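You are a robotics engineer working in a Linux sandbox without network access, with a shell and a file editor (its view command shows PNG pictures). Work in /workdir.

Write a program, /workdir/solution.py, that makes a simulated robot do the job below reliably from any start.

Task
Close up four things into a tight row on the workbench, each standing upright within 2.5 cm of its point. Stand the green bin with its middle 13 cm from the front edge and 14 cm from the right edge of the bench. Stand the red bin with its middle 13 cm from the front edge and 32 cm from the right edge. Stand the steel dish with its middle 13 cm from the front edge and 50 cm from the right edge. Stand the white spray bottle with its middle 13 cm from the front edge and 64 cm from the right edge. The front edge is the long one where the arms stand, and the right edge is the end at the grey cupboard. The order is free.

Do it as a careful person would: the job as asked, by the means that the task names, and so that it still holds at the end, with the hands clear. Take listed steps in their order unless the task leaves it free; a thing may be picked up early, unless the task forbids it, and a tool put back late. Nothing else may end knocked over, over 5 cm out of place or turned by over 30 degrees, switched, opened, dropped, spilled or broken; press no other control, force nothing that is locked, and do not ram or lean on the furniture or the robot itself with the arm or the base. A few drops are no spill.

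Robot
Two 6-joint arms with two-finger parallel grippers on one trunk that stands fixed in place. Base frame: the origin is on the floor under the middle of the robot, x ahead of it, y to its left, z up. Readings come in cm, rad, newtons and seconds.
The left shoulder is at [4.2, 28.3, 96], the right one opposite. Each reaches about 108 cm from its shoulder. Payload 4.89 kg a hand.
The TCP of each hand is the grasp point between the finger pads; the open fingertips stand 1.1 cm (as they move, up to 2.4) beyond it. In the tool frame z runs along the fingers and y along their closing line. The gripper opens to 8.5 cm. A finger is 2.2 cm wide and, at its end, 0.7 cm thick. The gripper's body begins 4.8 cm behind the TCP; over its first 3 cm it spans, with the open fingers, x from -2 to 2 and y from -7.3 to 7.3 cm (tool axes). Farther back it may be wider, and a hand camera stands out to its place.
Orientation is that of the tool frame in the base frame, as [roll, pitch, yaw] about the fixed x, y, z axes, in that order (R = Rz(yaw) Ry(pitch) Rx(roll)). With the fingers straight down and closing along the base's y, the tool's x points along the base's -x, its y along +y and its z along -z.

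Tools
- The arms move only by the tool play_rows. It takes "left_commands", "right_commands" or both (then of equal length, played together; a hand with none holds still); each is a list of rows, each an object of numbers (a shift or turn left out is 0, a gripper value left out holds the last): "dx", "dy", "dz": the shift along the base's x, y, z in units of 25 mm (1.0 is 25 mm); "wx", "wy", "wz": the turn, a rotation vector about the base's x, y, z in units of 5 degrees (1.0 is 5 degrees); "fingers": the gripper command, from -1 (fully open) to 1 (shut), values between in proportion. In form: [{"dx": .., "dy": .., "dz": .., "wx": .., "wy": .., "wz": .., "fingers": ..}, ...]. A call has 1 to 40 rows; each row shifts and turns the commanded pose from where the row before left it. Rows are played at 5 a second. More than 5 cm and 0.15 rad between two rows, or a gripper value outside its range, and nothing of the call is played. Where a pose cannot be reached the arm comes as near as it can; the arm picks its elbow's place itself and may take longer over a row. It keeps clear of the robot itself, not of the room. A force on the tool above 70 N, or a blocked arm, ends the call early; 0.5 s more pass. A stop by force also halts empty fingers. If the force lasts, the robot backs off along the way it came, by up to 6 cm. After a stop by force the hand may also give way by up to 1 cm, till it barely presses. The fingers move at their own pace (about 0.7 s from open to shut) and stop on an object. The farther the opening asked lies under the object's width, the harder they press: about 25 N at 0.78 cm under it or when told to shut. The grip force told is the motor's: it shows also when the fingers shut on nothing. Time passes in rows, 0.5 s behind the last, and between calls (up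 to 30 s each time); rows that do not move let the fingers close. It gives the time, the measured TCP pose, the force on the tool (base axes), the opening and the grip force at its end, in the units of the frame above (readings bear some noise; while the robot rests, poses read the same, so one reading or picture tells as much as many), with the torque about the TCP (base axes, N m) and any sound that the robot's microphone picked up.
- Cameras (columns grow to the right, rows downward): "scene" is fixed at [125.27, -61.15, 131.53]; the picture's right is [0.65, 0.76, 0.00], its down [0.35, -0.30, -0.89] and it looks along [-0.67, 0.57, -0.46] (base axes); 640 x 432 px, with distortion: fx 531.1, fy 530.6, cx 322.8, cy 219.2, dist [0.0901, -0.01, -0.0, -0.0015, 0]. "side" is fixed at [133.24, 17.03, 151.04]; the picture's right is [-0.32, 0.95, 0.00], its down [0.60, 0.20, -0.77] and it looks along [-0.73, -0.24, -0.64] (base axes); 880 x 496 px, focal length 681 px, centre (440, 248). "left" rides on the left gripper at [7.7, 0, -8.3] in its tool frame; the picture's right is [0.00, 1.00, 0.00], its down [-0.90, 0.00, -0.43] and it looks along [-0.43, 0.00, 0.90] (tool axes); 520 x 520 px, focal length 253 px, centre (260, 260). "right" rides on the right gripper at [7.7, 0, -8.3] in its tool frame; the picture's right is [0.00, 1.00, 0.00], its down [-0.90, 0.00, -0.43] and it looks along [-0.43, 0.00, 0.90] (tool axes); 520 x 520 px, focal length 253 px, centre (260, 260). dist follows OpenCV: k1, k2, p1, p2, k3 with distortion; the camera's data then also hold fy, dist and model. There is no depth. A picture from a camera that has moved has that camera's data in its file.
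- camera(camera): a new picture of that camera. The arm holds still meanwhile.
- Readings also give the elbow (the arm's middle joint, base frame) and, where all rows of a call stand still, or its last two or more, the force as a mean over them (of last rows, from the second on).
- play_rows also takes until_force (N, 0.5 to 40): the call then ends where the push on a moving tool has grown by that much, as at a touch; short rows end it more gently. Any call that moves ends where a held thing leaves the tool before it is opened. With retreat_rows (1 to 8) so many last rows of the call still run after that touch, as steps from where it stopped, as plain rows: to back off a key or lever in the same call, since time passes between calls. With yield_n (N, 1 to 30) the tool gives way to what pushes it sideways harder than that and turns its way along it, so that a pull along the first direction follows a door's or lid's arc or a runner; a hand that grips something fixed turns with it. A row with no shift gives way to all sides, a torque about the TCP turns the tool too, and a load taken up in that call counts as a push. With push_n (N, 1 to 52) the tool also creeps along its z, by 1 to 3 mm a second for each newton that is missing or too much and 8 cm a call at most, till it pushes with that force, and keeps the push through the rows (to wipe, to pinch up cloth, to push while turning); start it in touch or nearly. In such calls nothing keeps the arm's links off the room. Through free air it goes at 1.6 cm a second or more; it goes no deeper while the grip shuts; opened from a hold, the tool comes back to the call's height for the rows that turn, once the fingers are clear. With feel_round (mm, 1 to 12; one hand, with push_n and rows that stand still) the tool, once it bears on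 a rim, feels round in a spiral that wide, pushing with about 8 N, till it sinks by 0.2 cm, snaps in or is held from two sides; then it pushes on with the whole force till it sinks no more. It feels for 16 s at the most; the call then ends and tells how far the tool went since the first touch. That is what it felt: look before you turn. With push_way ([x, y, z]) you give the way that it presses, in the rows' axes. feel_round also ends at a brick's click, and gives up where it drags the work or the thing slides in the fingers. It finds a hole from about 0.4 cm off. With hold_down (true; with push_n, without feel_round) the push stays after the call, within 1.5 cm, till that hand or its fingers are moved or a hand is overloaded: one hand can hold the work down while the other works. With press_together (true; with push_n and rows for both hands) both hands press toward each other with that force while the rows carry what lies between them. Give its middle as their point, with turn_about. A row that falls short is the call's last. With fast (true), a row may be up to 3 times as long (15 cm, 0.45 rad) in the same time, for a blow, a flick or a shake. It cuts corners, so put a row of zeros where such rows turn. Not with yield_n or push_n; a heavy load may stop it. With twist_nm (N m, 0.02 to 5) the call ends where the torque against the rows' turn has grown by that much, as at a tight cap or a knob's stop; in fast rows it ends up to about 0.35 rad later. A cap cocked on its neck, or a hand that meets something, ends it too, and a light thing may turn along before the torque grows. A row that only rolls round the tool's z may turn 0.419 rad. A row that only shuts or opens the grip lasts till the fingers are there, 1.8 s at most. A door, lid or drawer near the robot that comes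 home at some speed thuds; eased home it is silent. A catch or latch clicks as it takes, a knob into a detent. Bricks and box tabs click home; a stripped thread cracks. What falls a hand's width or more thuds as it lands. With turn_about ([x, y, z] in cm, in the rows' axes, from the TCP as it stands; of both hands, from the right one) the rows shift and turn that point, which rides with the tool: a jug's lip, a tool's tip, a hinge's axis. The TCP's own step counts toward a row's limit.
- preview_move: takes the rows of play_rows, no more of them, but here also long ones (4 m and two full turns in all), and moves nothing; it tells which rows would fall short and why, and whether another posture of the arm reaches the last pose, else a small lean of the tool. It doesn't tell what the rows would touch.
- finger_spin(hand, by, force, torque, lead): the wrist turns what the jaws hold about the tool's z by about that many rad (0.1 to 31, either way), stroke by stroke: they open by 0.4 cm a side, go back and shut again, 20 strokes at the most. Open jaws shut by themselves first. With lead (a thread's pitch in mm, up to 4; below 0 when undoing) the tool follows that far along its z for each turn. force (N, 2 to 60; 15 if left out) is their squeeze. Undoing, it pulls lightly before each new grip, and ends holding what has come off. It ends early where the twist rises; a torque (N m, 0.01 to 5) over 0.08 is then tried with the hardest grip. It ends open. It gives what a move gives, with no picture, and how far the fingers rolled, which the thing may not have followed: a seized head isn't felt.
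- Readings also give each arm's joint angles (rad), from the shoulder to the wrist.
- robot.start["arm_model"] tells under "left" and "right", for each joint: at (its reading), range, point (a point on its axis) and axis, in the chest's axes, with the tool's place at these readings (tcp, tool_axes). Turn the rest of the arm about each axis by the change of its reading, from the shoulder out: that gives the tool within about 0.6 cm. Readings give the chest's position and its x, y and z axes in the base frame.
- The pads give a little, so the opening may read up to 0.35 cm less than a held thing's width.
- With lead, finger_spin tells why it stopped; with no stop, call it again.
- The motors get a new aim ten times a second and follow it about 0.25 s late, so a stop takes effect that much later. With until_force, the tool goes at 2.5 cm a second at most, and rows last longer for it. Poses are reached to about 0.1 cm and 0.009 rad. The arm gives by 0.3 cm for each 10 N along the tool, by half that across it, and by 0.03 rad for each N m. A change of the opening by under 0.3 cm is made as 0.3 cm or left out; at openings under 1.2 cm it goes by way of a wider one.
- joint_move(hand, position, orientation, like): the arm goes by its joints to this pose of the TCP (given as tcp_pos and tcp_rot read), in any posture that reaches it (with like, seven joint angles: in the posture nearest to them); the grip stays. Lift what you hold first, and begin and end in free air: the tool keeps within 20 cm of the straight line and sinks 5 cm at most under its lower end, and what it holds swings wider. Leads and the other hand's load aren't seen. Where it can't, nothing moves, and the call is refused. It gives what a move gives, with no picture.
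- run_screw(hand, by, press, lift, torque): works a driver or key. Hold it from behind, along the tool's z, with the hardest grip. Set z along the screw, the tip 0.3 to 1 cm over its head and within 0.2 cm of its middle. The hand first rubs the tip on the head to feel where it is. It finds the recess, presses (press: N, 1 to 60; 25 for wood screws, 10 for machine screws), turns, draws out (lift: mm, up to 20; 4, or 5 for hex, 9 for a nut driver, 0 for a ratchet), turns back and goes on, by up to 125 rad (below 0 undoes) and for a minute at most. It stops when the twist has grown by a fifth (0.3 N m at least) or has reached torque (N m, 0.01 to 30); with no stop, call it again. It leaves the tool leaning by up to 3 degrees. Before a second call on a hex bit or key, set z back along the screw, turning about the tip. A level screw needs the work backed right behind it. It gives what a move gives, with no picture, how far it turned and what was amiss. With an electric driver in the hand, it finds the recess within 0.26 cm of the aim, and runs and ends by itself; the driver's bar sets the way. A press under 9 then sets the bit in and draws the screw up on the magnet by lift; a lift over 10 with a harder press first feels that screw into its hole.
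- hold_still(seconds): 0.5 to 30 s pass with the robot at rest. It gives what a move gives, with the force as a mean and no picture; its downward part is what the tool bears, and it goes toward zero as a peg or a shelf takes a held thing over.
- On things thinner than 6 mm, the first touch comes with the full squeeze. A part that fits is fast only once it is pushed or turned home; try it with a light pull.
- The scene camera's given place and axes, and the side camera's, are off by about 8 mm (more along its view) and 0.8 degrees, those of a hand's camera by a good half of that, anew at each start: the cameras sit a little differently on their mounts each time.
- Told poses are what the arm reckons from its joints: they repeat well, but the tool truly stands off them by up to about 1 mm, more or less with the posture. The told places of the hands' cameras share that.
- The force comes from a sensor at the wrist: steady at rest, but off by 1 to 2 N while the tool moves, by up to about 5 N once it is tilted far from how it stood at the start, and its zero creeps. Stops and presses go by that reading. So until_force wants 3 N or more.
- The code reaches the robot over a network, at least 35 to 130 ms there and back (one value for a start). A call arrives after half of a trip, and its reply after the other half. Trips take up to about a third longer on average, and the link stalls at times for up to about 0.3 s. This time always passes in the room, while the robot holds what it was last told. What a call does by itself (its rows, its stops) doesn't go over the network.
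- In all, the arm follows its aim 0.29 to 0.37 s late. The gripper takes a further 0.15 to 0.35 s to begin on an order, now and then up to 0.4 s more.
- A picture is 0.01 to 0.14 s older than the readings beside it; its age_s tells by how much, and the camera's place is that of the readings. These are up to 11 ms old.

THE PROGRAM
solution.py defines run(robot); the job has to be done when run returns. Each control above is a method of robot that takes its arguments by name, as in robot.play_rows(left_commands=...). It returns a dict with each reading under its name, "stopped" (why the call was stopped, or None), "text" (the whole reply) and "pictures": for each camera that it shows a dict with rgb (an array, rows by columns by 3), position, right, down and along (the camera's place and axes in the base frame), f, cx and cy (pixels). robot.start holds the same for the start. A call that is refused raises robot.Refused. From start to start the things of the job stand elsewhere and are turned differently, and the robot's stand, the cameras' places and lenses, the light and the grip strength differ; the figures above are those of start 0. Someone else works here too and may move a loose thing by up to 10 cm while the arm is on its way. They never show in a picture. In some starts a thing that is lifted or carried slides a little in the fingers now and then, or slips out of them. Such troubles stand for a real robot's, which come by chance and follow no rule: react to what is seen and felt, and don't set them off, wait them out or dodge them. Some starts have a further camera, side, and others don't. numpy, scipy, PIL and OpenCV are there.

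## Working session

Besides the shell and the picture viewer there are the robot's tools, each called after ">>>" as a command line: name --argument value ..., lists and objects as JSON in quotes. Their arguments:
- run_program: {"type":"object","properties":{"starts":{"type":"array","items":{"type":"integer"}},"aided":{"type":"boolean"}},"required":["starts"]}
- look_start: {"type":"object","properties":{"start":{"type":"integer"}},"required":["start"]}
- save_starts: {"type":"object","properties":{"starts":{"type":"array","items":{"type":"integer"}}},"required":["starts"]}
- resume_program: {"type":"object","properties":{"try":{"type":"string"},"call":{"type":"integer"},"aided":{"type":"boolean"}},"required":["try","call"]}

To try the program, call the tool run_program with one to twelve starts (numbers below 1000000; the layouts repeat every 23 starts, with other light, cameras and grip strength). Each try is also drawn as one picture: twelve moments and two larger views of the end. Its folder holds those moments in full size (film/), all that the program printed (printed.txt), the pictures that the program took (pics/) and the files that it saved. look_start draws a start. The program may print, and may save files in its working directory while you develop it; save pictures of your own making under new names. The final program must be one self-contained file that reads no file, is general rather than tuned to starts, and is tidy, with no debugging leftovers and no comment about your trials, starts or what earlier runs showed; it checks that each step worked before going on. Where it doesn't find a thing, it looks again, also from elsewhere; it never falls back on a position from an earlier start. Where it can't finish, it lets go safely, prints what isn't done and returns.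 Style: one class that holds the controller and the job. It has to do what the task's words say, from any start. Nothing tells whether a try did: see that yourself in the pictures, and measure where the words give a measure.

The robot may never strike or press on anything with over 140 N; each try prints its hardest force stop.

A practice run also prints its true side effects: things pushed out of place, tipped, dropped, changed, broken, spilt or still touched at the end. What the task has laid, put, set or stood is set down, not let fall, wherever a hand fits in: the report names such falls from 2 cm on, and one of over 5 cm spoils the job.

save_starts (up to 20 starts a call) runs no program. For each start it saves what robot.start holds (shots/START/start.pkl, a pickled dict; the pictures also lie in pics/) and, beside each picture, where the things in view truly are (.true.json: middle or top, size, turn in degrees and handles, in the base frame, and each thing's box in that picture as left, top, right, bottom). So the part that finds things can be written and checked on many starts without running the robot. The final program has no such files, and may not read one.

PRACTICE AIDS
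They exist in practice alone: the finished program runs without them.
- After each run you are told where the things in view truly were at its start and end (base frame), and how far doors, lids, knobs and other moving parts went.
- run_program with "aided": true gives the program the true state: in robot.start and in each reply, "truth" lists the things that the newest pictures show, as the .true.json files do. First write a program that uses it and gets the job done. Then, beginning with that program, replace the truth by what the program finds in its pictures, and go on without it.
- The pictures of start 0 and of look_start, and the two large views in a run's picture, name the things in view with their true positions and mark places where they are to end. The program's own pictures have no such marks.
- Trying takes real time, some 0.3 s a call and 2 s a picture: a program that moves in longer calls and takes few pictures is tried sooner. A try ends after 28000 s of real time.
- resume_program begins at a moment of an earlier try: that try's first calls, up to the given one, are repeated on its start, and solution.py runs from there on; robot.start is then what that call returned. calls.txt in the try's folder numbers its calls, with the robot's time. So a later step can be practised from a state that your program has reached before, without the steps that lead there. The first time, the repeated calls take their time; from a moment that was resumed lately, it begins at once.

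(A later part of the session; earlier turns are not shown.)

```bash
cd /workdir && ls && wc -l core.py dev.py && sed -n 1,420p core.py
```

```text
build.sh
cal.py
cal2.py
calb.py
col.py
core.py
core_v1.py
core_v2.py
dev.py
dev.txt
ed.py
exp1.py
exp2.py
hchk.py
mont.py
mshots.py
off0.py
offb.py
pics
r2.py
rect.py
rep.sh
runs
shots
solution.py
start0
summ.py
t1.py
v0.py
vb.py
vbin.py
viz.py
vlog.py
  860 core.py
   62 dev.py
  922 total
"""Close up two bins, a steel dish and a spray bottle into a row along the front of the bench.

Everything is found with the hand cameras: the bench by its edges against the floor, the things
by fitting their shapes to the pictures. Each thing is pinched from above, carried just over the
bench, set down by touch and looked at again. Lengths are in cm and angles in degrees.
"""
import itertools
from collections import Counter
from types import SimpleNamespace

import cv2
import numpy as np
from scipy import ndimage, optimize
from scipy.spatial.transform import Rotation

# For each thing: its kind, and its point as distances from the front edge and the right edge.
THINGS = {
    "green bin": ("bin", (13.0, 14.0)),
    "red bin": ("bin", (13.0, 32.0)),
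    "steel dish": ("dish", (13.0, 50.0)),
    "spray bottle": ("bottle", (13.0, 64.0)),
}
TOLERANCE = 2.5          # what the task allows
SETTLED = 1.2            # nearer than this to its point, a thing is left alone
MAX_TRIES = 10           # for each thing

HANDS = ("left", "right")
OPEN = 8.5               # the gripper's full opening
USUAL_HEIGHT = 78.0      # of a workbench; the first guess, until it is measured
TRAVEL_HEIGHT = 34.0     # of the TCP over the bench: the fingers pass over the bottle
EYE_HEIGHT = 44.0        # of a hand camera over the bench
LIFT = 1.5               # of a carried thing over the bench
LEAST_WEIGHT = 1.8       # in newtons: a hand that bears less has not lifted its thing
WORK_DEPTH = 38.0        # things are sought this far in from the front edge

# Solids for clearance, in a thing's frame (origin under its middle, x along its length, away from
# a bin's open front or the bottle's nozzle): half length, half width, corner radius, foot, top.
SOLIDS = {
    "bin": [(11.75, 7.5, 0.5, 0.0, 12.5)],
    "dish": [(7.5, 7.5, 7.5, 0.0, 4.2)],
    "bottle": [(5.55, 2.9, 2.5, 0.0, 15.0), (5.55, 1.7, 1.0, 15.0, 27.0)],
}
DISH_RINGS = ((7.45, 4.1), (6.55, 0.3))      # radius and height of its rim and of its floor
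DISH_FLARE = 20.0                            # of its wall at the rim, from the upright
BOTTLE_MARKS = ((-4.9, 0.0, 26.0), (0.0, 0.0, 21.5), (-3.8, 0.0, 22.0), (0.0, -2.7, 6.0))
BODY, TRIM, LABEL = 1, 2, 3                  # how a part of a thing looks
DARK = 6.0                                   # added to pixel values before their logarithm is taken
WHITE = np.log(255.0 + DARK)

# Where a camera stands to see a thing, from its middle along the bench's axes; the best first.
VIEWPOINTS = {
    "bin": ((-4.0, 0.0), (-12.0, -8.0), (-12.0, 8.0)),
    "dish": ((-6.0, 0.0), (-14.0, -8.0), (-14.0, 8.0)),
    "bottle": ((-12.0, -7.0), (-16.0, 0.0), (-8.0, 9.0)),
}


def frame(position=(0.0, 0.0, 0.0), yaw=0.0, pitch=0.0, roll=0.0):
    """A pose as a 4 x 4 matrix."""
    pose = np.eye(4)
    pose[:3, :3] = Rotation.from_euler("xyz", [roll, pitch, yaw], degrees=True).as_matrix()
    pose[:3, 3] = position
    return pose


FINGERS_DOWN = frame(pitch=180.0)


def place(pose, points):
    """Points given in a pose's frame, in the frame that the pose is given in."""
    return np.asarray(points, float) @ pose[:3, :3].T + pose[:3, 3]


def wrap(angle):
    return (angle + 180.0) % 360.0 - 180.0


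def box(xs, ys, zs):
    return np.array(list(itertools.product(xs, ys, zs)), float)


def oval(half_x, half_y, z, count=16, power=1.0):
    """Points round a level ellipse; a power under 1 makes it squarer."""
    angle = np.linspace(0.0, 2.0 * np.pi, count, endpoint=False)
    unit = np.stack([np.cos(angle), np.sin(angle)], 1)
    return np.c_[np.sign(unit) * np.abs(unit) ** power * (half_x, half_y), np.full(count, z)]


def bin_parts():
    """A bin as convex parts (look, corners, facing), in the order in which they are drawn."""
    foot = box((-11.25, 11.25), (-7.0, 7.0), (0.0,))
    parts = [np.r_[foot, box((-11.5, 11.5), (-7.25, 7.25), (6.9,))],
             np.r_[foot[2:], box((11.7,), (-7.4, 7.4), (12.5,))]]
    for side in (-1, 1):
        parts.append(np.r_[box((-11.25, 11.25), (7.0 * side,), (0.0,)),
                           box((-11.7, 11.7), (7.0 * side, 7.5 * side), (12.5,))])
    label = box((-11.45,), (-5.4, 5.4), (3.3, 5.8))
    return [(BODY, part, None) for part in parts] + [(LABEL, label, (-1.0, 0.0, 0.0))]


def bottle_parts():
    """The bottle as convex parts: white body and head, the label, and the orange trim."""
    low, high = oval(5.55, 2.9, 0.8, power=0.7), oval(5.55, 2.9, 9.3, power=0.7)
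    body = np.r_[oval(5.3, 2.7, 0.0, power=0.7), low, high, oval(5.1, 2.7, 11.0),
                 oval(1.6, 1.6, 17.0)]
    parts = [(BODY, body, None)]
    for k in range(9, 15):
        along = low[k + 1] - low[k]
        parts.append((LABEL, np.r_[low[k:k + 2], high[k:k + 2]], (along[1], -along[0], 0.0)))
    head = [(-4.15, 24.6), (-4.15, 26.9), (2.95, 26.7), (3.85, 25.4), (4.15, 23.6), (0.25, 23.5)]
    return parts + [
        (BODY, np.r_[oval(1.45, 1.45, 17.0), oval(1.45, 1.45, 20.4)], None),
        (TRIM, np.r_[oval(1.65, 1.65, 20.4), oval(1.65, 1.65, 22.3)], None),
        (TRIM, np.r_[oval(1.05, 1.05, 22.3), oval(1.05, 1.05, 23.5)], None),
        (TRIM, np.r_[box((-4.35, -3.75), (-0.7, 0.7), (19.9, 22.0)),
                     box((-3.85, -2.95), (-0.7, 0.7), (24.3,))], None),
        (BODY, np.array([(x, y, z) for x, z in head for y in (-1.22, 1.22)]), None),
        (TRIM, box((-5.55, -4.2), (-0.78, 0.78), (25.0, 26.5)), None),
    ]


def dish_parts():
    return [(BODY, np.concatenate([oval(radius, radius, z, 24) for radius, z in DISH_RINGS]), None)]


PARTS = {"bin": bin_parts(), "dish": dish_parts(), "bottle": bottle_parts()}


def gripper_parts(opening):
    """Fingers, knuckles and palm in the tool frame, each as its front and its back rectangle."""
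    half = opening / 2.0
    ahead = np.sqrt(5.7 ** 2 - (half - 0.55) ** 2) - 4.33      # the fingers swing on 5.7 cm links
    parts = [(box((-2.0, 2.0), (-3.8, 3.8), (-4.8,)), box((-2.6, 2.6), (-3.8, 3.8), (-7.0,)))]
    for side in (-1, 1):
        def slab(width, inner, outer, z):
            return box((-width, width), (side * inner, side * outer), (z,))
        parts += [
            (slab(1.1, half, half + 0.9, 1.1 + ahead), slab(1.1, half, half + 1.7, -2.4 + ahead)),
            (slab(2.0, half, half + 1.4, -2.6 + ahead), slab(2.0, 0.5, 3.0, -7.0)),
            (slab(1.2, half, half + 3.2, -3.0 + ahead), slab(1.2, 3.0, 7.3, -7.0)),
        ]
    return parts


def hand_points(opening):
    """Points all over the hand and its camera, in the tool frame."""
    rear = [(box((-5.6, 10.0), (-2.2, 2.2), (-8.0,)), box((-5.6, 10.0), (-2.2, 2.2), (-12.0,))),
            (box((-2.0, 2.0), (-7.3, 7.3), (-7.0,)), box((-2.0, 2.0), (-6.5, 6.5), (-9.0,)))]
    parts = gripper_parts(opening) + rear + [(oval(3.9, 3.9, -9.0, 12), oval(3.9, 3.9, -20.0, 12))]
    return np.concatenate([np.linspace(front, back, 4).reshape(-1, 3) for front, back in parts])


def project(view, points):
    """Pixels (column, row) of points in the base frame."""
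    local = (points - view.position) @ view.axes.T
    return view.centre + view.focal * local[..., :2] / np.maximum(local[..., 2:], 0.5)


def on_level(view, pixels, z):
    """Where the rays of pixels meet the level plane at height z, as (x, y)."""
    flat = (np.asarray(pixels, float) - view.centre) / view.focal
    rays = np.concatenate([flat, np.ones_like(flat[..., :1])], -1) @ view.axes
    fall = np.minimum(rays[..., 2:], -0.05)
    return view.position[:2] + rays[..., :2] * (z - view.position[2]) / fall


def blur(image, sigma):
    return cv2.GaussianBlur(image.astype(np.float32), (0, 0), sigma)


def slopes(image, sigma):
    """The gradient of a smoothed picture, along its columns and its rows."""
    return np.stack(np.gradient(blur(image, sigma))[::-1], -1)


def grow(mask, pixels):
    return cv2.dilate(mask.astype(np.uint8), np.ones((2 * pixels + 1,) * 2, np.uint8)) > 0


def fill(canvas, pixels, value):
    hull = cv2.convexHull(np.round(np.clip(pixels, -3000, 3000) * 16).astype(np.int32))
    cv2.fillConvexPoly(canvas, hull, value, shift=4)


class RowJob:
    """The controller and the job."""

    def __init__(self, robot):
        self.robot = robot
        self.state = robot.start
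        self.arms = {hand: self.read_arm(hand) for hand in HANDS}
        self.mount_error = {hand: np.zeros(3) for hand in HANDS}
        self.bench = frame((0.0, 0.0, USUAL_HEIGHT))   # front right corner; x inward, y to the left
        self.edge_views = []
        self.spots = {}                                # where each thing stands: x, y, yaw
        self.tries = dict.fromkeys(THINGS, 0)
        self.setbacks = Counter()                      # how often each grip has failed
        self.in_hand = None

    # ------------------------------------------------------------------ the arms

    def read_arm(self, hand):
        """The lengths of an arm, from the robot's own model."""
        model = self.state["arm_model"][hand]
        points, axes = np.array(model["point"]), np.array(model["axis"])

        def in_plane(a, b):
            return np.linalg.norm(np.cross(points[a] - points[b], axes[1]))

        return SimpleNamespace(
            base=points[0] + self.state["chest position"], side=np.sign(points[0][1]),
            offset=abs((points[6] - points[0]) @ axes[1]),
            upper=in_plane(3, 1), fore=in_plane(4, 3),
            wrist=abs((points[6] - points[5]) @ axes[5]),
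            hand=abs((points[5] - model["tcp"]) @ axes[6]))

    def wrist_points(self, hand, pose):
        """Points along the wrist's links with the tool at a pose, or None if out of reach."""
        arm = self.arms[hand]
        centre = pose[:3, 3] - arm.hand * pose[:3, 2]
        span = centre - arm.base
        swing = np.arctan2(span[1], span[0]) + arm.side * np.arcsin(
            min(1.0, arm.offset / np.hypot(*span[:2])))
        across = np.array([-np.sin(swing), np.cos(swing), 0.0])
        ahead = np.cross(pose[:3, 2], across)
        bend = centre - arm.wrist * ahead / np.linalg.norm(ahead)
        outward = arm.side * across
        if np.linalg.norm(bend + arm.offset * outward - arm.base) > 0.975 * (arm.upper + arm.fore):
            return None
        return np.r_[np.linspace(centre, bend, 3), np.linspace(bend, bend + 16.0 * outward, 6)]

    def within_reach(self, hand, pose):
        """The pose, drawn toward the arm's base as far as is needed to reach it."""
        pose = pose.copy()
        inward = self.arms[hand].base[:2] - pose[:2, 3]
        for _ in range(100):
            if self.wrist_points(hand, pose) is not None:
                break
            pose[:2, 3] += inward / 150.0
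        return pose

    def tcp(self, hand):
        roll, pitch, yaw = np.degrees(self.state[hand + "_tcp_rot"])
        return frame(self.state[hand + "_tcp_pos"], yaw, pitch, roll)

    def play(self, hand, rows, **guard):
        """Play rows; False if the robot stopped before their end."""
        for first in range(0, len(rows), 40):
            self.state = self.robot.play_rows(**{hand + "_commands": rows[first:first + 40]}, **guard)
            if self.state["stopped"]:
                return False
        return True

    def move(self, hand, poses, speed=20.0, **guard):
        """Go in straight lines through poses, easing in and out; False if stopped on the way."""
        rows, here = [], self.tcp(hand)
        for there in poses:
            shift = there[:3, 3] - here[:3, 3]
            turn = Rotation.from_matrix(there[:3, :3] @ here[:3, :3].T).as_rotvec(degrees=True)
            length = max(np.linalg.norm(shift) * 5.0 / speed,
                         np.linalg.norm(turn) / min(7.5, 0.6 * speed))
            if length < 0.02:
                continue
            count = int(np.ceil(length)) + 2
            shares = np.minimum(3, np.minimum(np.arange(count) + 1, count - np.arange(count)))
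            for share in shares / shares.sum():
                step = np.r_[shift / 2.5, turn / 5.0] * share
                rows.append(dict(zip(("dx", "dy", "dz", "wx", "wy", "wz"), step.tolist())))
            here = there
        return self.play(hand, rows, **guard)

    def set_opening(self, hand, opening):
        if abs(self.state[hand + "_gripper_width"] - opening) > 0.3 or opening == 0.0:
            self.play(hand, [{"fingers": 1.0 - 2.0 * opening / OPEN}])

    def load(self, hand):
        """The downward force on the tool at rest."""
        self.state = self.robot.hold_still(seconds=0.6)
        return -self.state[hand + "_contact_force"][2]

    def overhead(self, hand, pose):
        """A pose over the given one that is clear of everything on the bench."""
        pose = pose.copy()
        pose[2, 3] = max(pose[2, 3], self.bench[2, 3] + TRAVEL_HEIGHT)
        return self.within_reach(hand, pose)

    def travel(self, hand, pose):
        """Take the empty hand to a pose, passing over the things."""
        for _ in range(2):
            route = [self.overhead(hand, self.tcp(hand)), self.overhead(hand, pose), pose]
            if self.move(hand, route) and np.linalg.norm((self.tcp(hand) - pose)[:3, 3]) < 1.0:
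                return True
        return False

    def park(self, hand):
        """Hold a hand high, off the bench and out of the other's way."""
        arm = self.arms[hand]
        rest = (arm.base[0] + 42.0, arm.base[1] + 6.0 * arm.side, self.bench[2, 3] + 38.0)
        if np.linalg.norm(self.tcp(hand)[:3, 3] - rest) > 2.0:
            self.travel(hand, frame(rest) @ FINGERS_DOWN)

    def use(self, hand):
        """Make room for a hand."""
        self.park(HANDS[1 - HANDS.index(hand)])

    # ------------------------------------------------------------------ the cameras

    def view_of(self, hand, picture):
        """A picture of a hand's camera with its true place and its colour measures."""
        tool = self.tcp(hand)
        logs = np.log(picture["rgb"].astype(np.float32) + DARK)
        view = SimpleNamespace(
            tool=tool, opening=self.state[hand + "_gripper_width"],
            position=picture["position"] + tool[:3, :3] @ self.mount_error[hand],
            axes=np.array([picture["right"], picture["down"], picture["along"]]),
            focal=picture["f"], centre=np.array([picture["cx"], picture["cy"]]) - 0.5,
            light=logs.mean(2), over_red=logs[..., 1] - logs[..., 0],
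            over_blue=logs[..., 1] - logs[..., 2])
        gripper = np.zeros(view.light.shape, np.uint8)
        for part in gripper_parts(min(view.opening, OPEN)):
            fill(gripper, project(view, place(tool, np.concatenate(part))), 1)
        view.hidden = grow(gripper, 4)
        view.vivid = np.maximum(np.abs(blur(view.over_red, 1.0)), np.abs(blur(view.over_blue, 1.0))) > 0.33
        return view

    def snap(self, hand):
        return self.view_of(hand, self.robot.camera(camera=hand)["pictures"][hand])

    def look_from(self, hand, x, y):
        """Take a picture with the hand's camera high over a point."""
        picture = self.robot.start["pictures"][hand]
        ahead = np.linalg.norm((picture["position"] - self.robot.start[hand + "_tcp_pos"])[:2])
        eye = frame((x, y, self.bench[2, 3] + EYE_HEIGHT), self.bench_yaw())
        self.use(hand)
        self.travel(hand, self.within_reach(hand, eye @ frame((ahead, 0.0, -8.3)) @ FINGERS_DOWN))
        self.set_opening(hand, OPEN)
        return self.snap(hand)

    def calibrate(self, hand, views):
        """Find how far the camera sits off its told place, from the outline of the open fingers."""
        half = views[0].opening / 2.0
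        lines = []
        for side in (-1, 1):
            inner, outer = side * half, side * (half + 0.75)
            lines += [((1.05, inner, 1.1), (1.05, outer, 1.1)), ((1.05, inner, 1.1), (-1.05, inner, 1.1))]
            lines += [((x, y, 1.1), (x, y, -2.3)) for x, y in ((-1.05, inner), (1.05, inner), (1.05, outer))]
        ends = place(views[0].tool, lines)
        points = np.linspace(ends[:, 0], ends[:, 1], 12)[1:-1]
        along = np.diff(project(views[0], ends), axis=1)[:, 0]
        across = along[:, ::-1] * (1, -1) / np.linalg.norm(along, axis=1, keepdims=True)
        error = np.zeros(3)
        for span, count, sigma in ((2.0, 27, 1.8), (0.2, 11, 1.0)):
            errors = error + box(*[np.linspace(-span, span, count)] * 3)
            moved = points - (errors @ views[0].tool[:3, :3].T)[:, None, None]
            pixels = project(views[0], moved).reshape(len(errors), -1, 2).astype(np.float32)
            score = 0.0
            for view in views:
                slope = cv2.remap(slopes(view.light, sigma), pixels, None, cv2.INTER_LINEAR)
                contrast = (slope.reshape(moved.shape[:-1] + (2,)) * across).sum(-1)
                score = score + np.sqrt(np.abs(contrast)).mean((1, 2))
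            error = errors[np.argmax(score)]
        self.mount_error[hand] = self.mount_error[hand] + error

    # ------------------------------------------------------------------ the bench

    def bench_yaw(self):
        return np.degrees(np.arctan2(self.bench[1, 0], self.bench[0, 0]))

    def from_bench(self, inward, leftward):
        return place(self.bench, (inward, leftward, 0.0))[:2]

    def to_bench(self, xy):
        return (np.asarray(xy) - self.bench[:2, 3]) @ self.bench[:2, :2]

    def borders(self, view, direction):
        """Points at the bench's height where green floor gives way to grey along a direction."""
        slope = slopes(np.clip((view.over_red + view.over_blue) / 2.0, -0.1, 0.25), 2.5)
        strength = np.linalg.norm(slope, axis=-1)
        rows, columns = np.nonzero((strength > 0.007) & ~grow(view.vivid | view.hidden, 7))
        pixels = np.c_[columns, rows]
        points = on_level(view, pixels, self.bench[2, 3])
        tangent = slope[rows, columns][:, ::-1] * (1, -1) / strength[rows, columns, None]
        along = on_level(view, pixels + tangent, self.bench[2, 3]) - points
        facing = along[:, ::-1] * (-1, 1) @ direction / np.linalg.norm(along, axis=1)
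        keep = (facing > 0.85) & (np.linalg.norm(points - view.position[:2], axis=1) < 50.0)
        return points[keep], strength[rows, columns][keep]

    @staticmethod
    def densest(values, weights):
        """The value that most weight gathers round, and which values lie near it."""
        bins = np.arange(values.min() - 2.0, values.max() + 2.0, 0.2)
        votes = ndimage.gaussian_filter1d(np.histogram(values, bins, weights=weights)[0], 1.5)
        peak = bins[np.argmax(votes)] + 0.1
        return votes.max(), np.abs(values - peak) < 0.9

    def fit_front_edge(self, views):
        """Lay the bench's frame along the longest border that faces the robot."""
        found = [self.borders(view, self.bench[:2, 0]) for view in views]
        points, weights = (np.concatenate(column) for column in zip(*found))
        if weights.sum() < 3.0:
            return False
        slants = np.tan(np.radians(np.arange(-20.0, 20.0, 0.25)))
        fits = [self.densest(points[:, 0] - slant * points[:, 1], weights) for slant in slants]
        near = max(fits, key=lambda fit: fit[0])[1]
        slant, x = np.polyfit(points[near, 1], points[near, 0], 1, w=np.sqrt(weights[near]))
        y, z = self.bench[1:3, 3]
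        self.bench = frame((x + slant * y, y, z), -np.degrees(np.arctan(slant)))
        return weights[near].sum() > 3.0

    def right_edge(self, view):
        """How far along the bench's y its right edge shows in a view, or None."""
        points, weights = self.borders(view, self.bench[:2, 1])
        local = self.to_bench(points)
        keep = (local[:, 0] > 0.5) & (local[:, 0] < 10.0)
        if not keep.any():
            return None
        values, weights = local[keep, 1], weights[keep]
        near = self.densest(values, weights)[1]
        return np.average(values[near], weights=weights[near]) if weights[near].sum() > 0.8 else None
```

```bash
cd /workdir && sed -n 420,860p core.py
```

```text
    def find_bench(self):
        """Calibrate the cameras, then measure the bench's front edge, right edge and height."""
        first = {hand: self.view_of(hand, self.state["pictures"][hand]) for hand in HANDS}
        for hand in HANDS:
            raised = self.tcp(hand)
            raised[2, 3] = max(raised[2, 3] + 3.0, USUAL_HEIGHT + TRAVEL_HEIGHT + 2.0)
            self.move(hand, [raised])
            self.calibrate(hand, [first[hand], self.snap(hand)])
        views = [self.snap(hand) for hand in HANDS]
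        for x, y in ((60.0, 0.0), (75.0, -30.0), (45.0, -30.0)):
            if self.fit_front_edge(views):
                break
            views.append(self.look_from("right", x, y))
        else:
            raise RuntimeError("the bench's front edge was not found")
        for leftward in (-35.0, -50.0, -65.0, -20.0):
            edge = self.right_edge(self.look_from("right", *self.from_bench(5.0, leftward)))
            if edge is not None:
                break
        else:
            raise RuntimeError("the bench's right edge was not found")
        self.bench = self.bench @ frame((0.0, edge, 0.0))
        self.edge_views = [self.look_from("right", *self.from_bench(5.0, y)) for y in (3.0, 24.0)]
        self.measure_height(*self.edge_views)
        self.refit_bench()

    def measure_height(self, near, far):
        """Triangulate the right edge from two views."""
        edges = [self.right_edge(view) for view in (near, far)]
        if None in edges:
            return
        eyes = [self.to_bench(view.position[:2])[1] for view in (near, far)]
        leans = [(eye - edge) / (view.position[2] - self.bench[2, 3])
                 for eye, edge, view in zip(eyes, edges, (near, far))]
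        self.bench[2, 3] += (edges[0] - edges[1]) / (leans[1] - leans[0])

    def refit_bench(self):
        """Fit the corner to the views from over the bench, which show no side face of its top."""
        self.fit_front_edge([view for view in self.edge_views if self.to_bench(view.position[:2])[0] > 0.0])
        edge = self.right_edge(self.edge_views[0])
        if edge is not None:
            self.bench = self.bench @ frame((0.0, edge, 0.0))

    # ------------------------------------------------------------------ finding the things

    def standing(self, spot):
        return frame((spot[0], spot[1], self.bench[2, 3]), spot[2])

    def on_bench(self, xy):
        local = self.to_bench(xy)
        return (local[..., 0] > 0.0) & (local[..., 0] < WORK_DEPTH) & (local[..., 1] > 0.0)

    def draw(self, view, kind, spot):
        """How each pixel should look with a thing standing at a spot."""
        pose = self.standing(spot)
        canvas = np.zeros(view.light.shape, np.uint8)
        for look, corners, facing in PARTS[kind]:
            corners = place(pose, corners)
            if facing is None or (view.position - corners[0]) @ pose[:3, :3] @ facing > 0.0:
                fill(canvas, project(view, corners), look)
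        return canvas

    def fit_shape(self, view, name, evidence, seeds):
        """The spot, sought from the best seeds, at which a thing's shape covers the most evidence."""
        kind = THINGS[name][0]
        for image in evidence.values():
            image[view.hidden] = 0.0

        def cost(spot):
            canvas = self.draw(view, kind, spot)
            x, y, w, h = cv2.boundingRect(canvas)
            part = np.s_[y:y + h, x:x + w]
            return -sum(float(image[part][canvas[part] == look].sum()) for look, image in evidence.items())

        def refine(spot, size):
            simplex = spot + size * np.r_[np.zeros((1, 3)), np.diag([1.0, 1.0, 8.0])]
            return optimize.minimize(cost, spot, method="Nelder-Mead", options={
                "initial_simplex": simplex, "xatol": 0.08, "fatol": np.inf, "maxfev": 60}).x

        spots = [np.array(seed) for seed in seeds] + ([self.spots[name]] if name in self.spots else [])
        for count, size in ((12, 2.0), (3, 0.8), (1, 0.3)):
            spots = [refine(spot, size) for spot in sorted(spots, key=cost)[:count]]
        return np.r_[spots[0][:2], wrap(spots[0][2])]

    def share_in_view(self, view, points):
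        """The share of some points that a view shows."""
        pixels = np.round(project(view, points)).astype(int)
        inside = ((pixels >= 0) & (pixels < view.light.shape[::-1])).all(1)
        return np.count_nonzero(~view.hidden[pixels[inside, 1], pixels[inside, 0]]) / len(points)

    @staticmethod
    def blobs(mask, least):
        """The middles of a mask's largest patches."""
        _, _, stats, middles = cv2.connectedComponentsWithStats(mask.astype(np.uint8))
        order = 1 + np.argsort(-stats[1:, cv2.CC_STAT_AREA])
        return [middles[k] for k in order[:8] if stats[k, cv2.CC_STAT_AREA] >= least]

    def find_bin(self, view, name):
        """A bin, by the outline of its colour. Gives its spot and whether it showed clearly."""
        over_red, over_blue = blur(view.over_red, 0.8), blur(view.over_blue, 0.8)
        green = (over_red > 0.22) & (over_blue > 0.24)
        red = (over_red < -0.27) & (np.abs(over_blue) < 0.25)
        own, other = (green, red) if name == "green bin" else (red, green)
        own = ndimage.binary_fill_holes(ndimage.binary_opening(own & ~view.hidden))
        middles = [on_level(view, blob, self.bench[2, 3] + 8.0) for blob in self.blobs(own, 1000)]
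        seeds = [(*xy, yaw) for xy in middles if self.on_bench(xy) for yaw in range(0, 360, 30)]
        if not seeds:
            return None
        spot = self.fit_shape(view, name, {BODY: np.where(own, 1.0, np.where(other, -0.3, -1.0))}, seeds)
        canvas = self.draw(view, "bin", spot)
        usable = ~view.hidden & ~other
        inside, around = (canvas == BODY) & usable, grow(canvas, 8) & ~grow(canvas, 2) & usable
        if inside.sum() < 1000 or own[inside].mean() < 0.85 or not self.on_bench(spot[:2]):
            return None
        rim = place(self.standing(spot), oval(11.75, 7.5, 12.5, 24, 0.4))
        clear = own[(canvas == BODY) & ~view.hidden].mean() > 0.88 and own[around].sum() < 0.15 * around.sum()
        return spot, clear and self.share_in_view(view, rim) > 0.6

    def find_dish(self, view, name):
        """The dish, by the circles of its rim and its floor."""
        step, half = 0.15, 45.0
        offsets = np.arange(-half, half, step)
        xy = view.position[:2] + np.stack(np.meshgrid(offsets, offsets), -1)
        span = np.arange(-56, 57) * step
        spokes = span + 1j * span[:, None]
        usable = ~view.hidden & ~view.vivid
        scores = []
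        for radius, height in DISH_RINGS:
            level = np.dstack([xy, np.full(xy.shape[:2], self.bench[2, 3] + height)])
            pixels = project(view, level).astype(np.float32)
            shown = cv2.remap(usable.astype(np.uint8), pixels, None, cv2.INTER_NEAREST) > 0
            light = cv2.remap(view.light, pixels, None, cv2.INTER_LINEAR)
            slope = (slopes(light, 0.7) - slopes(light, 2.5)) @ (1.0, 1.0j)
            lines = slope ** 2 / (np.abs(slope) ** 2 + 0.025 ** 2) * ~grow(~shown, 3)
            ring = np.exp(-0.5 * ((np.abs(spokes) - radius) / 0.13) ** 2)
            ring = ring / ring.sum() * np.exp(2j * np.angle(spokes))
            scores.append(cv2.filter2D(lines.real, -1, ring.real) + cv2.filter2D(lines.imag, -1, ring.imag))
        score = (0.65 * scores[0] + 0.35 * scores[1]) * self.on_bench(xy)
        best = np.unravel_index(np.argmax(score), score.shape)
        self.dbg = (round(float(scores[0][best]), 2), round(float(scores[1][best]), 2))
        expected = name in self.spots and np.linalg.norm(xy[best] - self.spots[name][:2]) < 1.5
        if score[best] < (0.15 if expected else 0.27) or scores[1][best] < 0.1:
            return None
        return np.r_[xy[best], 0.0], score[best] > 0.38

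    def find_bottle(self, view, name):
        """The bottle, by its orange parts and its white outline."""
        over_red, over_blue, light = (blur(image, 0.7) for image in (view.over_red, view.over_blue, view.light))
        plain = np.maximum(np.abs(over_red), np.abs(over_blue)) < 0.2
        pixels = np.argwhere(plain & ~view.hidden)
        top = tuple(pixels[self.on_bench(on_level(view, pixels[:, ::-1], self.bench[2, 3]))].T)
        if len(top[0]) < 500:
            return None
        unclipped = np.clip((WHITE - light) / 0.25, 0.0, 1.0)      # glare bleaches the colour cast out
        over_red, over_blue = (image - unclipped * np.median(image[top]) for image in (over_red, over_blue))
        orange = (over_blue > 0.13) & (-2.0 * over_blue < over_red) & (over_red < 0.45 * over_blue)
        orange &= (light > 3.7) & ~view.hidden
        plain &= ~orange
        bright = plain & (light > np.median(light[top]) + 0.04)
        white = np.tanh((light - blur(light, 5.0)) / 0.05) * plain - 0.6 * ~bright - 0.6 * ~plain
        seeds = []
        for blob, mark, yaw in itertools.product(self.blobs(orange, 25), BOTTLE_MARKS, range(0, 360, 30)):
            xy = on_level(view, blob, self.bench[2, 3] + mark[2]) - place(frame(yaw=yaw), mark)[:2]
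            if self.on_bench(xy):
                seeds.append((*xy, yaw))
        if not seeds:
            return None
        evidence = {BODY: white, TRIM: np.where(orange, 2.5, -2.0), LABEL: np.where(orange, 2.0, -0.5)}
        spot = self.fit_shape(view, name, evidence, seeds)
        canvas = self.draw(view, "bottle", spot) * ~view.hidden
        body, trim, label = (canvas == look for look in (BODY, TRIM, LABEL))
        explained = orange[grow(trim | label, 3)].sum() / max(1, orange[grow(canvas, 10)].sum())
        self.dbg = [round(float(v), 2) for v in (body.sum(), bright[body].mean() if body.any() else 0, explained, trim.sum(), orange[trim].mean() if trim.any() else 0, label.sum(), orange[label].mean() if label.any() else 0)]
        if body.sum() < 300 or bright[body].mean() < 0.6 or explained < 0.75:
            return None
        head = place(self.standing(spot), np.linspace(BOTTLE_MARKS[0], (2.0, 0.0, 26.0), 8))
        if trim.sum() > 150 and orange[trim].mean() > 0.65:
            return spot, self.share_in_view(view, head) > 0.7
        return (spot, False) if label.sum() > 300 and orange[label].mean() > 0.55 else None

    def find(self, view, name):
        """A thing's spot in a view and whether it showed clearly, or None."""
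        finder = {"bin": self.find_bin, "dish": self.find_dish, "bottle": self.find_bottle}
        return finder[THINGS[name][0]](view, name)

    def take_stock(self, view, names=THINGS):
        """Note the things that a view shows; gives those that showed clearly."""
        seen = set()
        for name in names:
            spot, clear = self.find(view, name) or (None, False)
            if clear:
                seen.add(name)
            if clear or (spot is not None and name not in self.spots):
                self.spots[name] = spot
        return seen

    def nearest_hand(self, xy):
        return min(HANDS, key=lambda hand: np.linalg.norm(self.arms[hand].base[:2] - xy))

    def sweep(self, names):
        """Look along the bench from its right end until some things have all been seen."""
        for name in names:
            self.spots.pop(name, None)
        for inward, leftward in itertools.product((4.0, -8.0), (24.0, 48.0, 72.0, 96.0, 120.0)):
            if all(name in self.spots for name in names):
                return
            xy = self.from_bench(inward, leftward)
            view = self.look_from(self.nearest_hand(xy), *xy)
            self.edge_views.append(view)
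            self.take_stock(view)

    def locate(self, name, hand=None):
        """Get a clear, fresh sight of a thing, from elsewhere if need be."""
        for lost in (False, True):
            if lost:
                self.sweep([name])
            if name not in self.spots:
                continue
            for offset in VIEWPOINTS[THINGS[name][0]]:
                xy = self.from_bench(*(self.to_bench(self.spots[name][:2]) + offset))
                if name in self.take_stock(self.look_from(hand or self.nearest_hand(xy), *xy)):
                    return True
        self.spots.pop(name, None)
        return False

    # ------------------------------------------------------------------ planning a move

    def goal(self, name):
        return self.from_bench(*THINGS[name][1])

    def miss(self, name):
        """How far a thing stands from its point."""
        return np.linalg.norm(self.spots[name][:2] - self.goal(name)) if name in self.spots else np.inf

    def room(self, points, name):
        """The least distance from some points to any thing but the named one."""
        least = np.inf
        for other, spot in self.spots.items():
            if other == name:
                continue
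            local = place(np.linalg.inv(self.standing(spot)), points)
            for half_x, half_y, corner, foot, top in SOLIDS[THINGS[other][0]]:
                beyond = np.maximum(np.abs(local[:, :2]) - (half_x - corner, half_y - corner), 0.0)
                level = np.linalg.norm(beyond, axis=1) - corner
                upright = np.maximum(foot - local[:, 2], local[:, 2] - top)
                least = min(least, np.where(upright > 0.0, np.hypot(np.maximum(level, 0.0), upright),
                                            level).min())
        return least

    def grips(self, name):
        """Ways to hold a thing: tool pose in its frame, opening, depth, turns at both ends, cost."""
        kind, yaw, square = THINGS[name][0], self.spots[name][2], self.bench_yaw()
        if kind == "dish":
            for side, first, last in itertools.product((-1, 1), range(0, 121, 30), range(0, 121, 30)):
                tool = frame((0.0, 7.3 * side, 4.4), roll=-DISH_FLARE * side) @ FINGERS_DOWN
                cost = 0.004 * abs(first - last) + 0.002 * (first + last)
                yield tool, 4.5, 0.2, square + side * first, square + side * last, cost
            return
        flip = 0.0 if abs(wrap(yaw - square)) <= 90.0 else 180.0
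        for lean in (0.0, 8.0, 16.0):
            hang = frame(yaw=flip, pitch=-lean) @ FINGERS_DOWN
            if kind == "bottle":
                yield frame((0.0, 0.0, 25.4)) @ hang, 7.0, 1.6, yaw, square + flip, 0.03 * lean
                continue
            for side, (opening, depth, cost) in itertools.product((-1, 1), ((4.5, 1.8, 0.0), (2.2, 0.4, 0.6))):
                tool = frame((0.3, 7.3 * side, 12.5 - depth), roll=-2.0 * side) @ hang
                yield tool, opening, depth, yaw, square + flip, cost + 0.03 * lean

    def route(self, name, end):
        """The corners of a free way for a thing, near the front edge if it can be; None if blocked."""
        start = self.spots[name]
        end = np.r_[end[:2], start[2] + wrap(end[2] - start[2])]
        here, there = self.to_bench(start[:2]), self.to_bench(end[:2])
        bends = sorted([tuple((here + there) / 2.0), (here[0], there[1]), (there[0], here[1])])
        half_x, half_y, corner, _, _ = SOLIDS[THINGS[name][0]][0]
        outline = oval(half_x, half_y, 2.0, 48, max(0.15, corner / half_x))

        def gaps(bend):
            middle = np.r_[self.from_bench(*bend), (start[2] + end[2]) / 2.0]
            spots = np.r_[np.linspace(start, middle, 8), np.linspace(middle, end, 8)]
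            return [self.room(place(self.standing(spot), outline), name) for spot in spots]

        for wanted in (1.5, 0.3):
            for bend in bends:
                room = gaps(bend)
                if room[-1] > 0.3 and min(room) >= min(wanted, room[0] - 0.2, room[-1] - 0.2):
                    return [self.from_bench(*bend), end[:2]]
        return None

    def plan(self, name, share=1.0):
        """The hand, grip and way with the most room that take a thing (a share of the way) home."""
        start = self.spots[name]
        end = start[:2] + share * (self.goal(name) - start[:2])
        best, routes = None, {}
        for tool, opening, depth, first, last, cost in self.grips(name):
            key = start[2] if THINGS[name][0] == "dish" else last
            if key not in routes:
                routes[key] = self.route(name, np.r_[end, key])
            if routes[key] is None:
                continue
            turns = first + wrap(last - first) * np.array([0.0, 0.5, 1.0])
            corners = np.c_[np.array([start[:2], *routes[key]]), turns]
            held = [self.standing(spot) @ tool for spot in corners]
            back = frame((0.0, 0.0, -(depth + 5.0)))
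            poses = [held[0] @ back, held[-1] @ back] + [
                self.standing(spot) @ tool for a, b in zip(corners, corners[1:]) for spot in np.linspace(a, b, 3)]
            points = hand_points(opening)
            room = min(3.5, self.room(np.concatenate([place(pose, points) for pose in poses]), name))
            for hand in HANDS:
                wrists = [self.wrist_points(hand, pose) for pose in poses]
                if any(wrist is None for wrist in wrists):
                    continue
                least = min(room, self.room(np.concatenate(wrists), name) - 5.0)
                stretch = max(np.linalg.norm(pose[:2, 3] - self.arms[hand].base[:2]) for pose in held)
                grip = (name, hand, tool.tobytes())
                score = least - cost - 0.01 * stretch - 0.2 * self.setbacks[grip]
                if least > 0.2 and (best is None or score > best.score):
                    best = SimpleNamespace(score=score, grip=grip, hand=hand, opening=opening, tool=tool,
                                           held=held, back=back, spot=start, end=corners[-1])
        return best

    # ------------------------------------------------------------------ moving a thing

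    def still_there(self, name, plan):
        """Look from close by whether the thing stands where the plan has it."""
        view = self.snap(plan.hand)
        spot, _ = self.find(view, name) or (None, False)
        if spot is None:
            return False
        moved = spot - plan.spot
        if np.linalg.norm(moved[:2]) < 1.2 and abs(wrap(2.0 * moved[2])) < 20.0:
            return True
        # A thing that overfills the picture has no sure spot there, but its outline must agree.
        seen, planned = ((self.draw(view, THINGS[name][0], at) > 0) & ~view.hidden for at in (spot, plan.spot))
        return (seen & planned).sum() > 0.88 * (seen | planned).sum()

    def reach_for(self, name, plan, looking):
        """Bring the open fingers round the thing; False if it is gone or something is in the way."""
        hand, hover = plan.hand, plan.held[0] @ plan.back

        def in_place():
            return not looking or self.still_there(name, plan)

        self.use(hand)
        self.set_opening(hand, plan.opening)
        if not (self.travel(hand, hover) and in_place()):
            return False
        if self.move(hand, [plan.held[0]], 5.0, until_force=5.0) and in_place():
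            return True
        self.move(hand, [hover], 8.0)
        return False

    def carry(self, name, plan):
        """Grip, lift, carry and set down; False if the thing did not hang freely all the way.

        Any change of force ends the carry at once, so that a thing that has slid down to the
        bench, or has met another, is not dragged on.
        """
        hand, up = plan.hand, frame((0.0, 0.0, LIFT))
        empty = self.load(hand)
        self.in_hand = plan
        self.set_opening(hand, 0.0)
        self.move(hand, [up @ plan.held[0]], 4.0)
        lifted = self.load(hand) - empty > LEAST_WEIGHT
        carried = lifted and self.move(hand, [up @ pose for pose in plan.held[1:]], 8.0, until_force=3.0)
        self.let_go()
        stands = self.tcp(hand) @ np.linalg.inv(plan.back)
        self.spots[name] = np.r_[(stands @ np.linalg.inv(plan.tool))[:2, 3], plan.end[2]]
        return carried

    def let_go(self):
        """Set down what is held, by touch, open the fingers and draw the hand back."""
        plan = self.in_hand
        rest = self.tcp(plan.hand)
        rest[2, 3] = plan.held[0][2, 3] - 0.4
        self.move(plan.hand, [rest], 2.0, until_force=6.0)
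        self.set_opening(plan.hand, plan.opening)
        self.in_hand = None
        self.move(plan.hand, [self.tcp(plan.hand) @ plan.back], 8.0)

    def shift(self, name, share):
        """One try at taking a thing home; False if there is no free way for it now."""
        plan = self.plan(name, share) if name in self.spots else None
        if plan is None and name in self.spots:
            return False
        self.tries[name] += 1
        for looking in (True, True, False):    # the last reach goes by the look from above and by touch
            if not self.locate(name, plan and plan.hand):
                self.tries[name] += MAX_TRIES // 2
                break
            plan = self.plan(name, share) if self.miss(name) > SETTLED else None
            if plan is None:
                break
            reached = self.reach_for(name, plan, looking)
            if not (reached and self.carry(name, plan)):
                self.setbacks[plan.grip] += 1
            if reached:
                self.locate(name, plan.hand)
                break
        return True

    # ------------------------------------------------------------------ the job

    def close_up(self):
        """Move things until a fresh look at the whole row finds each at its point."""
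        checked = False
        while True:
            astray = [name for name in THINGS if self.miss(name) > SETTLED and self.tries[name] < MAX_TRIES]
            if any(self.shift(name, share) for share in (1.0, 0.6) for name in astray):
                checked = False
            elif checked:
                return
            else:
                for name in THINGS:
                    if name in self.spots:
                        self.locate(name)
                checked = True

    def run(self):
        try:
            self.find_bench()
            self.sweep(THINGS)
            self.refit_bench()
            self.close_up()
        except (RuntimeError, self.robot.Refused) as trouble:
            print("stopped:", trouble)
            if self.in_hand:
                self.let_go()
        for hand in HANDS:
            self.park(hand)
        for name in THINGS:
            if name not in self.spots:
                print(f"not done: the {name} was not found standing on the bench")
            else:
                verdict = "done" if self.miss(name) <= TOLERANCE else "not done"
                print(f"{verdict}: the {name} stands {self.miss(name):.1f} cm from its point")


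def run(robot):
    RowJob(robot).run()
```

```bash
cd /workdir && sed -n '860,$p' core.py
```

```text
    RowJob(robot).run()
```

```bash
cd /workdir && cat dev.py build.sh rep.sh ed.py vlog.py offb.py
```

```text
# ---- development wrapper
import pickle, time as _t
_out=open('dev.txt','w') if __name__!='solution' or True else None
def dprint(*a): print(*a, file=_out, flush=True)
class Dev(RowJob):
    def __init__(s, robot):
        s.log = []; s.sure = set(); s.truth = {}
        super().__init__(robot)
    def play(s, hand, rows, **g):
        ok = super().play(hand, rows, **g)
        st = s.state
        if not ok or g or 'fingers' in (rows[0] if rows else {}) or s.in_hand:
            dprint(f"  t={st['time']} {hand} rows={len(rows)} {g} pos={st[hand+'_tcp_pos']} F={st[hand+'_contact_force']} T={st[hand+'_ft_torque']} w={st[hand+'_gripper_width']} g={st[hand+'_grasp_force']} stop={st['stopped']}", [(k, v) for k, v in st.items() if 'sound' in k or 'hear' in k])
        return ok
    def load(s, hand):
        f = super().load(hand); dprint('  load', f, s.state[hand+'_ft_torque']); return f
    def snap(s, hand):
        r = s.robot.camera(camera=hand)
        s.truth = {t['name']: t for t in r.get('truth') or []}
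        s.log.append(dict(hand=hand, pic=r['pictures'][hand], truth=s.truth, state={k: v for k, v in s.state.items() if k not in ('pictures', 'truth')},
                          bench=s.bench.copy(), mount=dict(s.mount_error), spots=dict(s.spots)))
        v = s.view_of(hand, r['pictures'][hand]); v.k = len(s.log)-1
        return v
    def take_stock(s, view):
        old = dict(s.spots); seen = super().take_stock(view)
        for n in seen:
            if n in old and n in s.sure and np.linalg.norm((old[n]-s.spots[n])[:2]) > 1.5: dprint('MOVED', n, np.round(old[n],1), np.round(s.spots[n],1))
        s.sure |= seen
        N = {'green bin': 'green parts bin', 'red bin': 'red parts bin', 'steel dish': 'steel parts dish', 'spray bottle': 'cleaner spray'}
        out = []
        for n in THINGS:
            if n in seen:
                t = s.truth.get(N[n])
                out.append(f"{n[:5]} {np.round(s.spots[n],1)}" + (f" err {np.round(s.spots[n][:2]-t['centre'][:2],1)}" if t else ''))
        dprint(f"view {view.k} {s.log[view.k]['hand']} t={s.state['time']}:", '; '.join(out))
        return seen
    def find(s, view, name):
        s.found = super().find(view, name); return s.found
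    def still_there(s, name, plan):
        ok = super().still_there(name, plan)
        dprint(f"view {len(s.log)-1} check {name}: {ok}", s.found and np.round(s.found[0]-plan.spot, 1), getattr(s, 'dbg', '') if name[0] == 's' else '')
        return ok
    def reach_for(s, name, plan, looking):
        e = Rotation.from_matrix(plan.held[0][:3,:3] @ FINGERS_DOWN[:3,:3].T).as_euler('xyz', degrees=True)
        dprint(f"PLAN {name} {plan.hand} score={plan.score:.1f} open={plan.opening} at {np.round(plan.held[0][:3,3],1)} rpy {np.round(e)} -> {np.round(plan.held[-1][:3,3],1)} end {np.round(plan.end,1)}")
        return super().reach_for(name, plan, looking)
    def carry(s, name, plan):
        ok = super().carry(name, plan); dprint('CARRY', name, ok); return ok
    def refit_bench(s):
        super().refit_bench(); dprint('BENCH', np.round(s.bench[:3,3],2), round(s.bench_yaw(),2), {h: np.round(e,2).tolist() for h, e in s.mount_error.items()})

def run(robot):
    job = Dev(robot)
    try:
        job.run()
    finally:
        for e in job.log:
            e['pic'] = dict(e['pic']); e['pic']['rgb'] = cv2.imencode('.png', e['pic']['rgb'])[1]
        pickle.dump(dict(log=job.log, start={k: v for k, v in robot.start.items() if k != 'pictures'}), open('log.pkl', 'wb'))
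        dprint('cpu', _t.process_time())
cat core.py dev.py > solution.py; python3 -c "import solution"
for d in runs/$1_start*; do echo "== $d $(grep BENCH $d/dev.txt | tail -1 | cut -c1-40) $(tail -1 $d/dev.txt)"; grep -E "MOVED|False|until_force': 3.0.*stop=st|until_force': 5.0.*stop=st|\{\} .*stop=st" $d/dev.txt | cut -c1-190 | head -${2:-12}; done
class Ed:
    def __init__(s,f='core.py'): s.f=f; s.s=open(f).read()
    def rep(s,a,b):
        assert s.s.count(a)==1,(s.s.count(a),a)
        s.s=s.s.replace(a,b)
    def between(s,a,b,new):
        assert s.s.count(a)==1,(s.s.count(a),a)
        i=s.s.index(a); k=s.s.index(b,i)
        s.s=s.s[:i]+new+s.s[k:]
    def save(s): open(s.f,'w').write(s.s)
import pickle, sys, numpy as np, cv2, core
from types import SimpleNamespace
from viz import overlay
from mont import mont
def load(run):
    return pickle.load(open(f'{run}/log.pkl','rb'))
def job(L,k):
    e=L['log'][k]; j=core.RowJob(SimpleNamespace(start=L['start'])); j.state=e['state']; j.bench=e['bench'].copy(); j.mount_error=e['mount']; j.spots=dict(e['spots'])
    p=dict(e['pic']); p['rgb']=cv2.imdecode(p['rgb'],1)
    return j,j.view_of(e['hand'],p),p['rgb']
def finder(j,n): return {'bin':j.find_bin,'dish':j.find_dish,'bottle':j.find_bottle}[core.THINGS[n][0]]
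if __name__=='__main__':
    L=load(sys.argv[1]); ims=[]
    for k in map(int,sys.argv[3:]):
        j,v,rgb=job(L,k); im=overlay(j,v,rgb,None,None); txt=str(k)
        for n in core.THINGS:
            r=finder(j,n)(v,n)
            if r: overlay(j,v,rgb,n,r[0],im); txt+=f" {n[:2]}{'C' if r[1] else 'r'}"
        cv2.putText(im,txt,(5,20),0,0.6,(0,255,255),2); ims.append(im)
    cv2.imwrite('/tmp/m1.png',mont(ims,int(sys.argv[2])))
import sys, vlog, numpy as np, core
from multiprocessing import Pool
def one(a):
    run,k,n=a; L=vlog.load(run); j,v,rgb=vlog.job(L,k); j.dbg=None
    old=j.spots.get(n); r=j.find(v,n)
    if r is None and (old is None or j.share_in_view(v,np.array([[old[0],old[1],78+(26 if n[1]=='p' else 4)]]))==0): return None
    return f"{run} {k} {L['log'][k]['hand'][0]} z={v.tool[2,3]:.0f} {None if r is None else ('C' if r[1] else 'r')} {None if r is None else np.round(r[0],1)} old {None if old is None else np.round(old,1)} {j.dbg}"
if __name__=='__main__':
    n=[k for k in core.THINGS if k.startswith(sys.argv[1])][0]; jobs=[]
    for a in sys.argv[2:]:
        run,*rg=a.split(':'); N=len(vlog.load(run)['log'])
        jobs+=[(run,k,n) for k in range(int(rg[0]) if rg else 7,min(N,int(rg[1]) if rg else N))]
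    with Pool() as p:
        for r in p.imap(one,jobs):
            if r: print(r)
```

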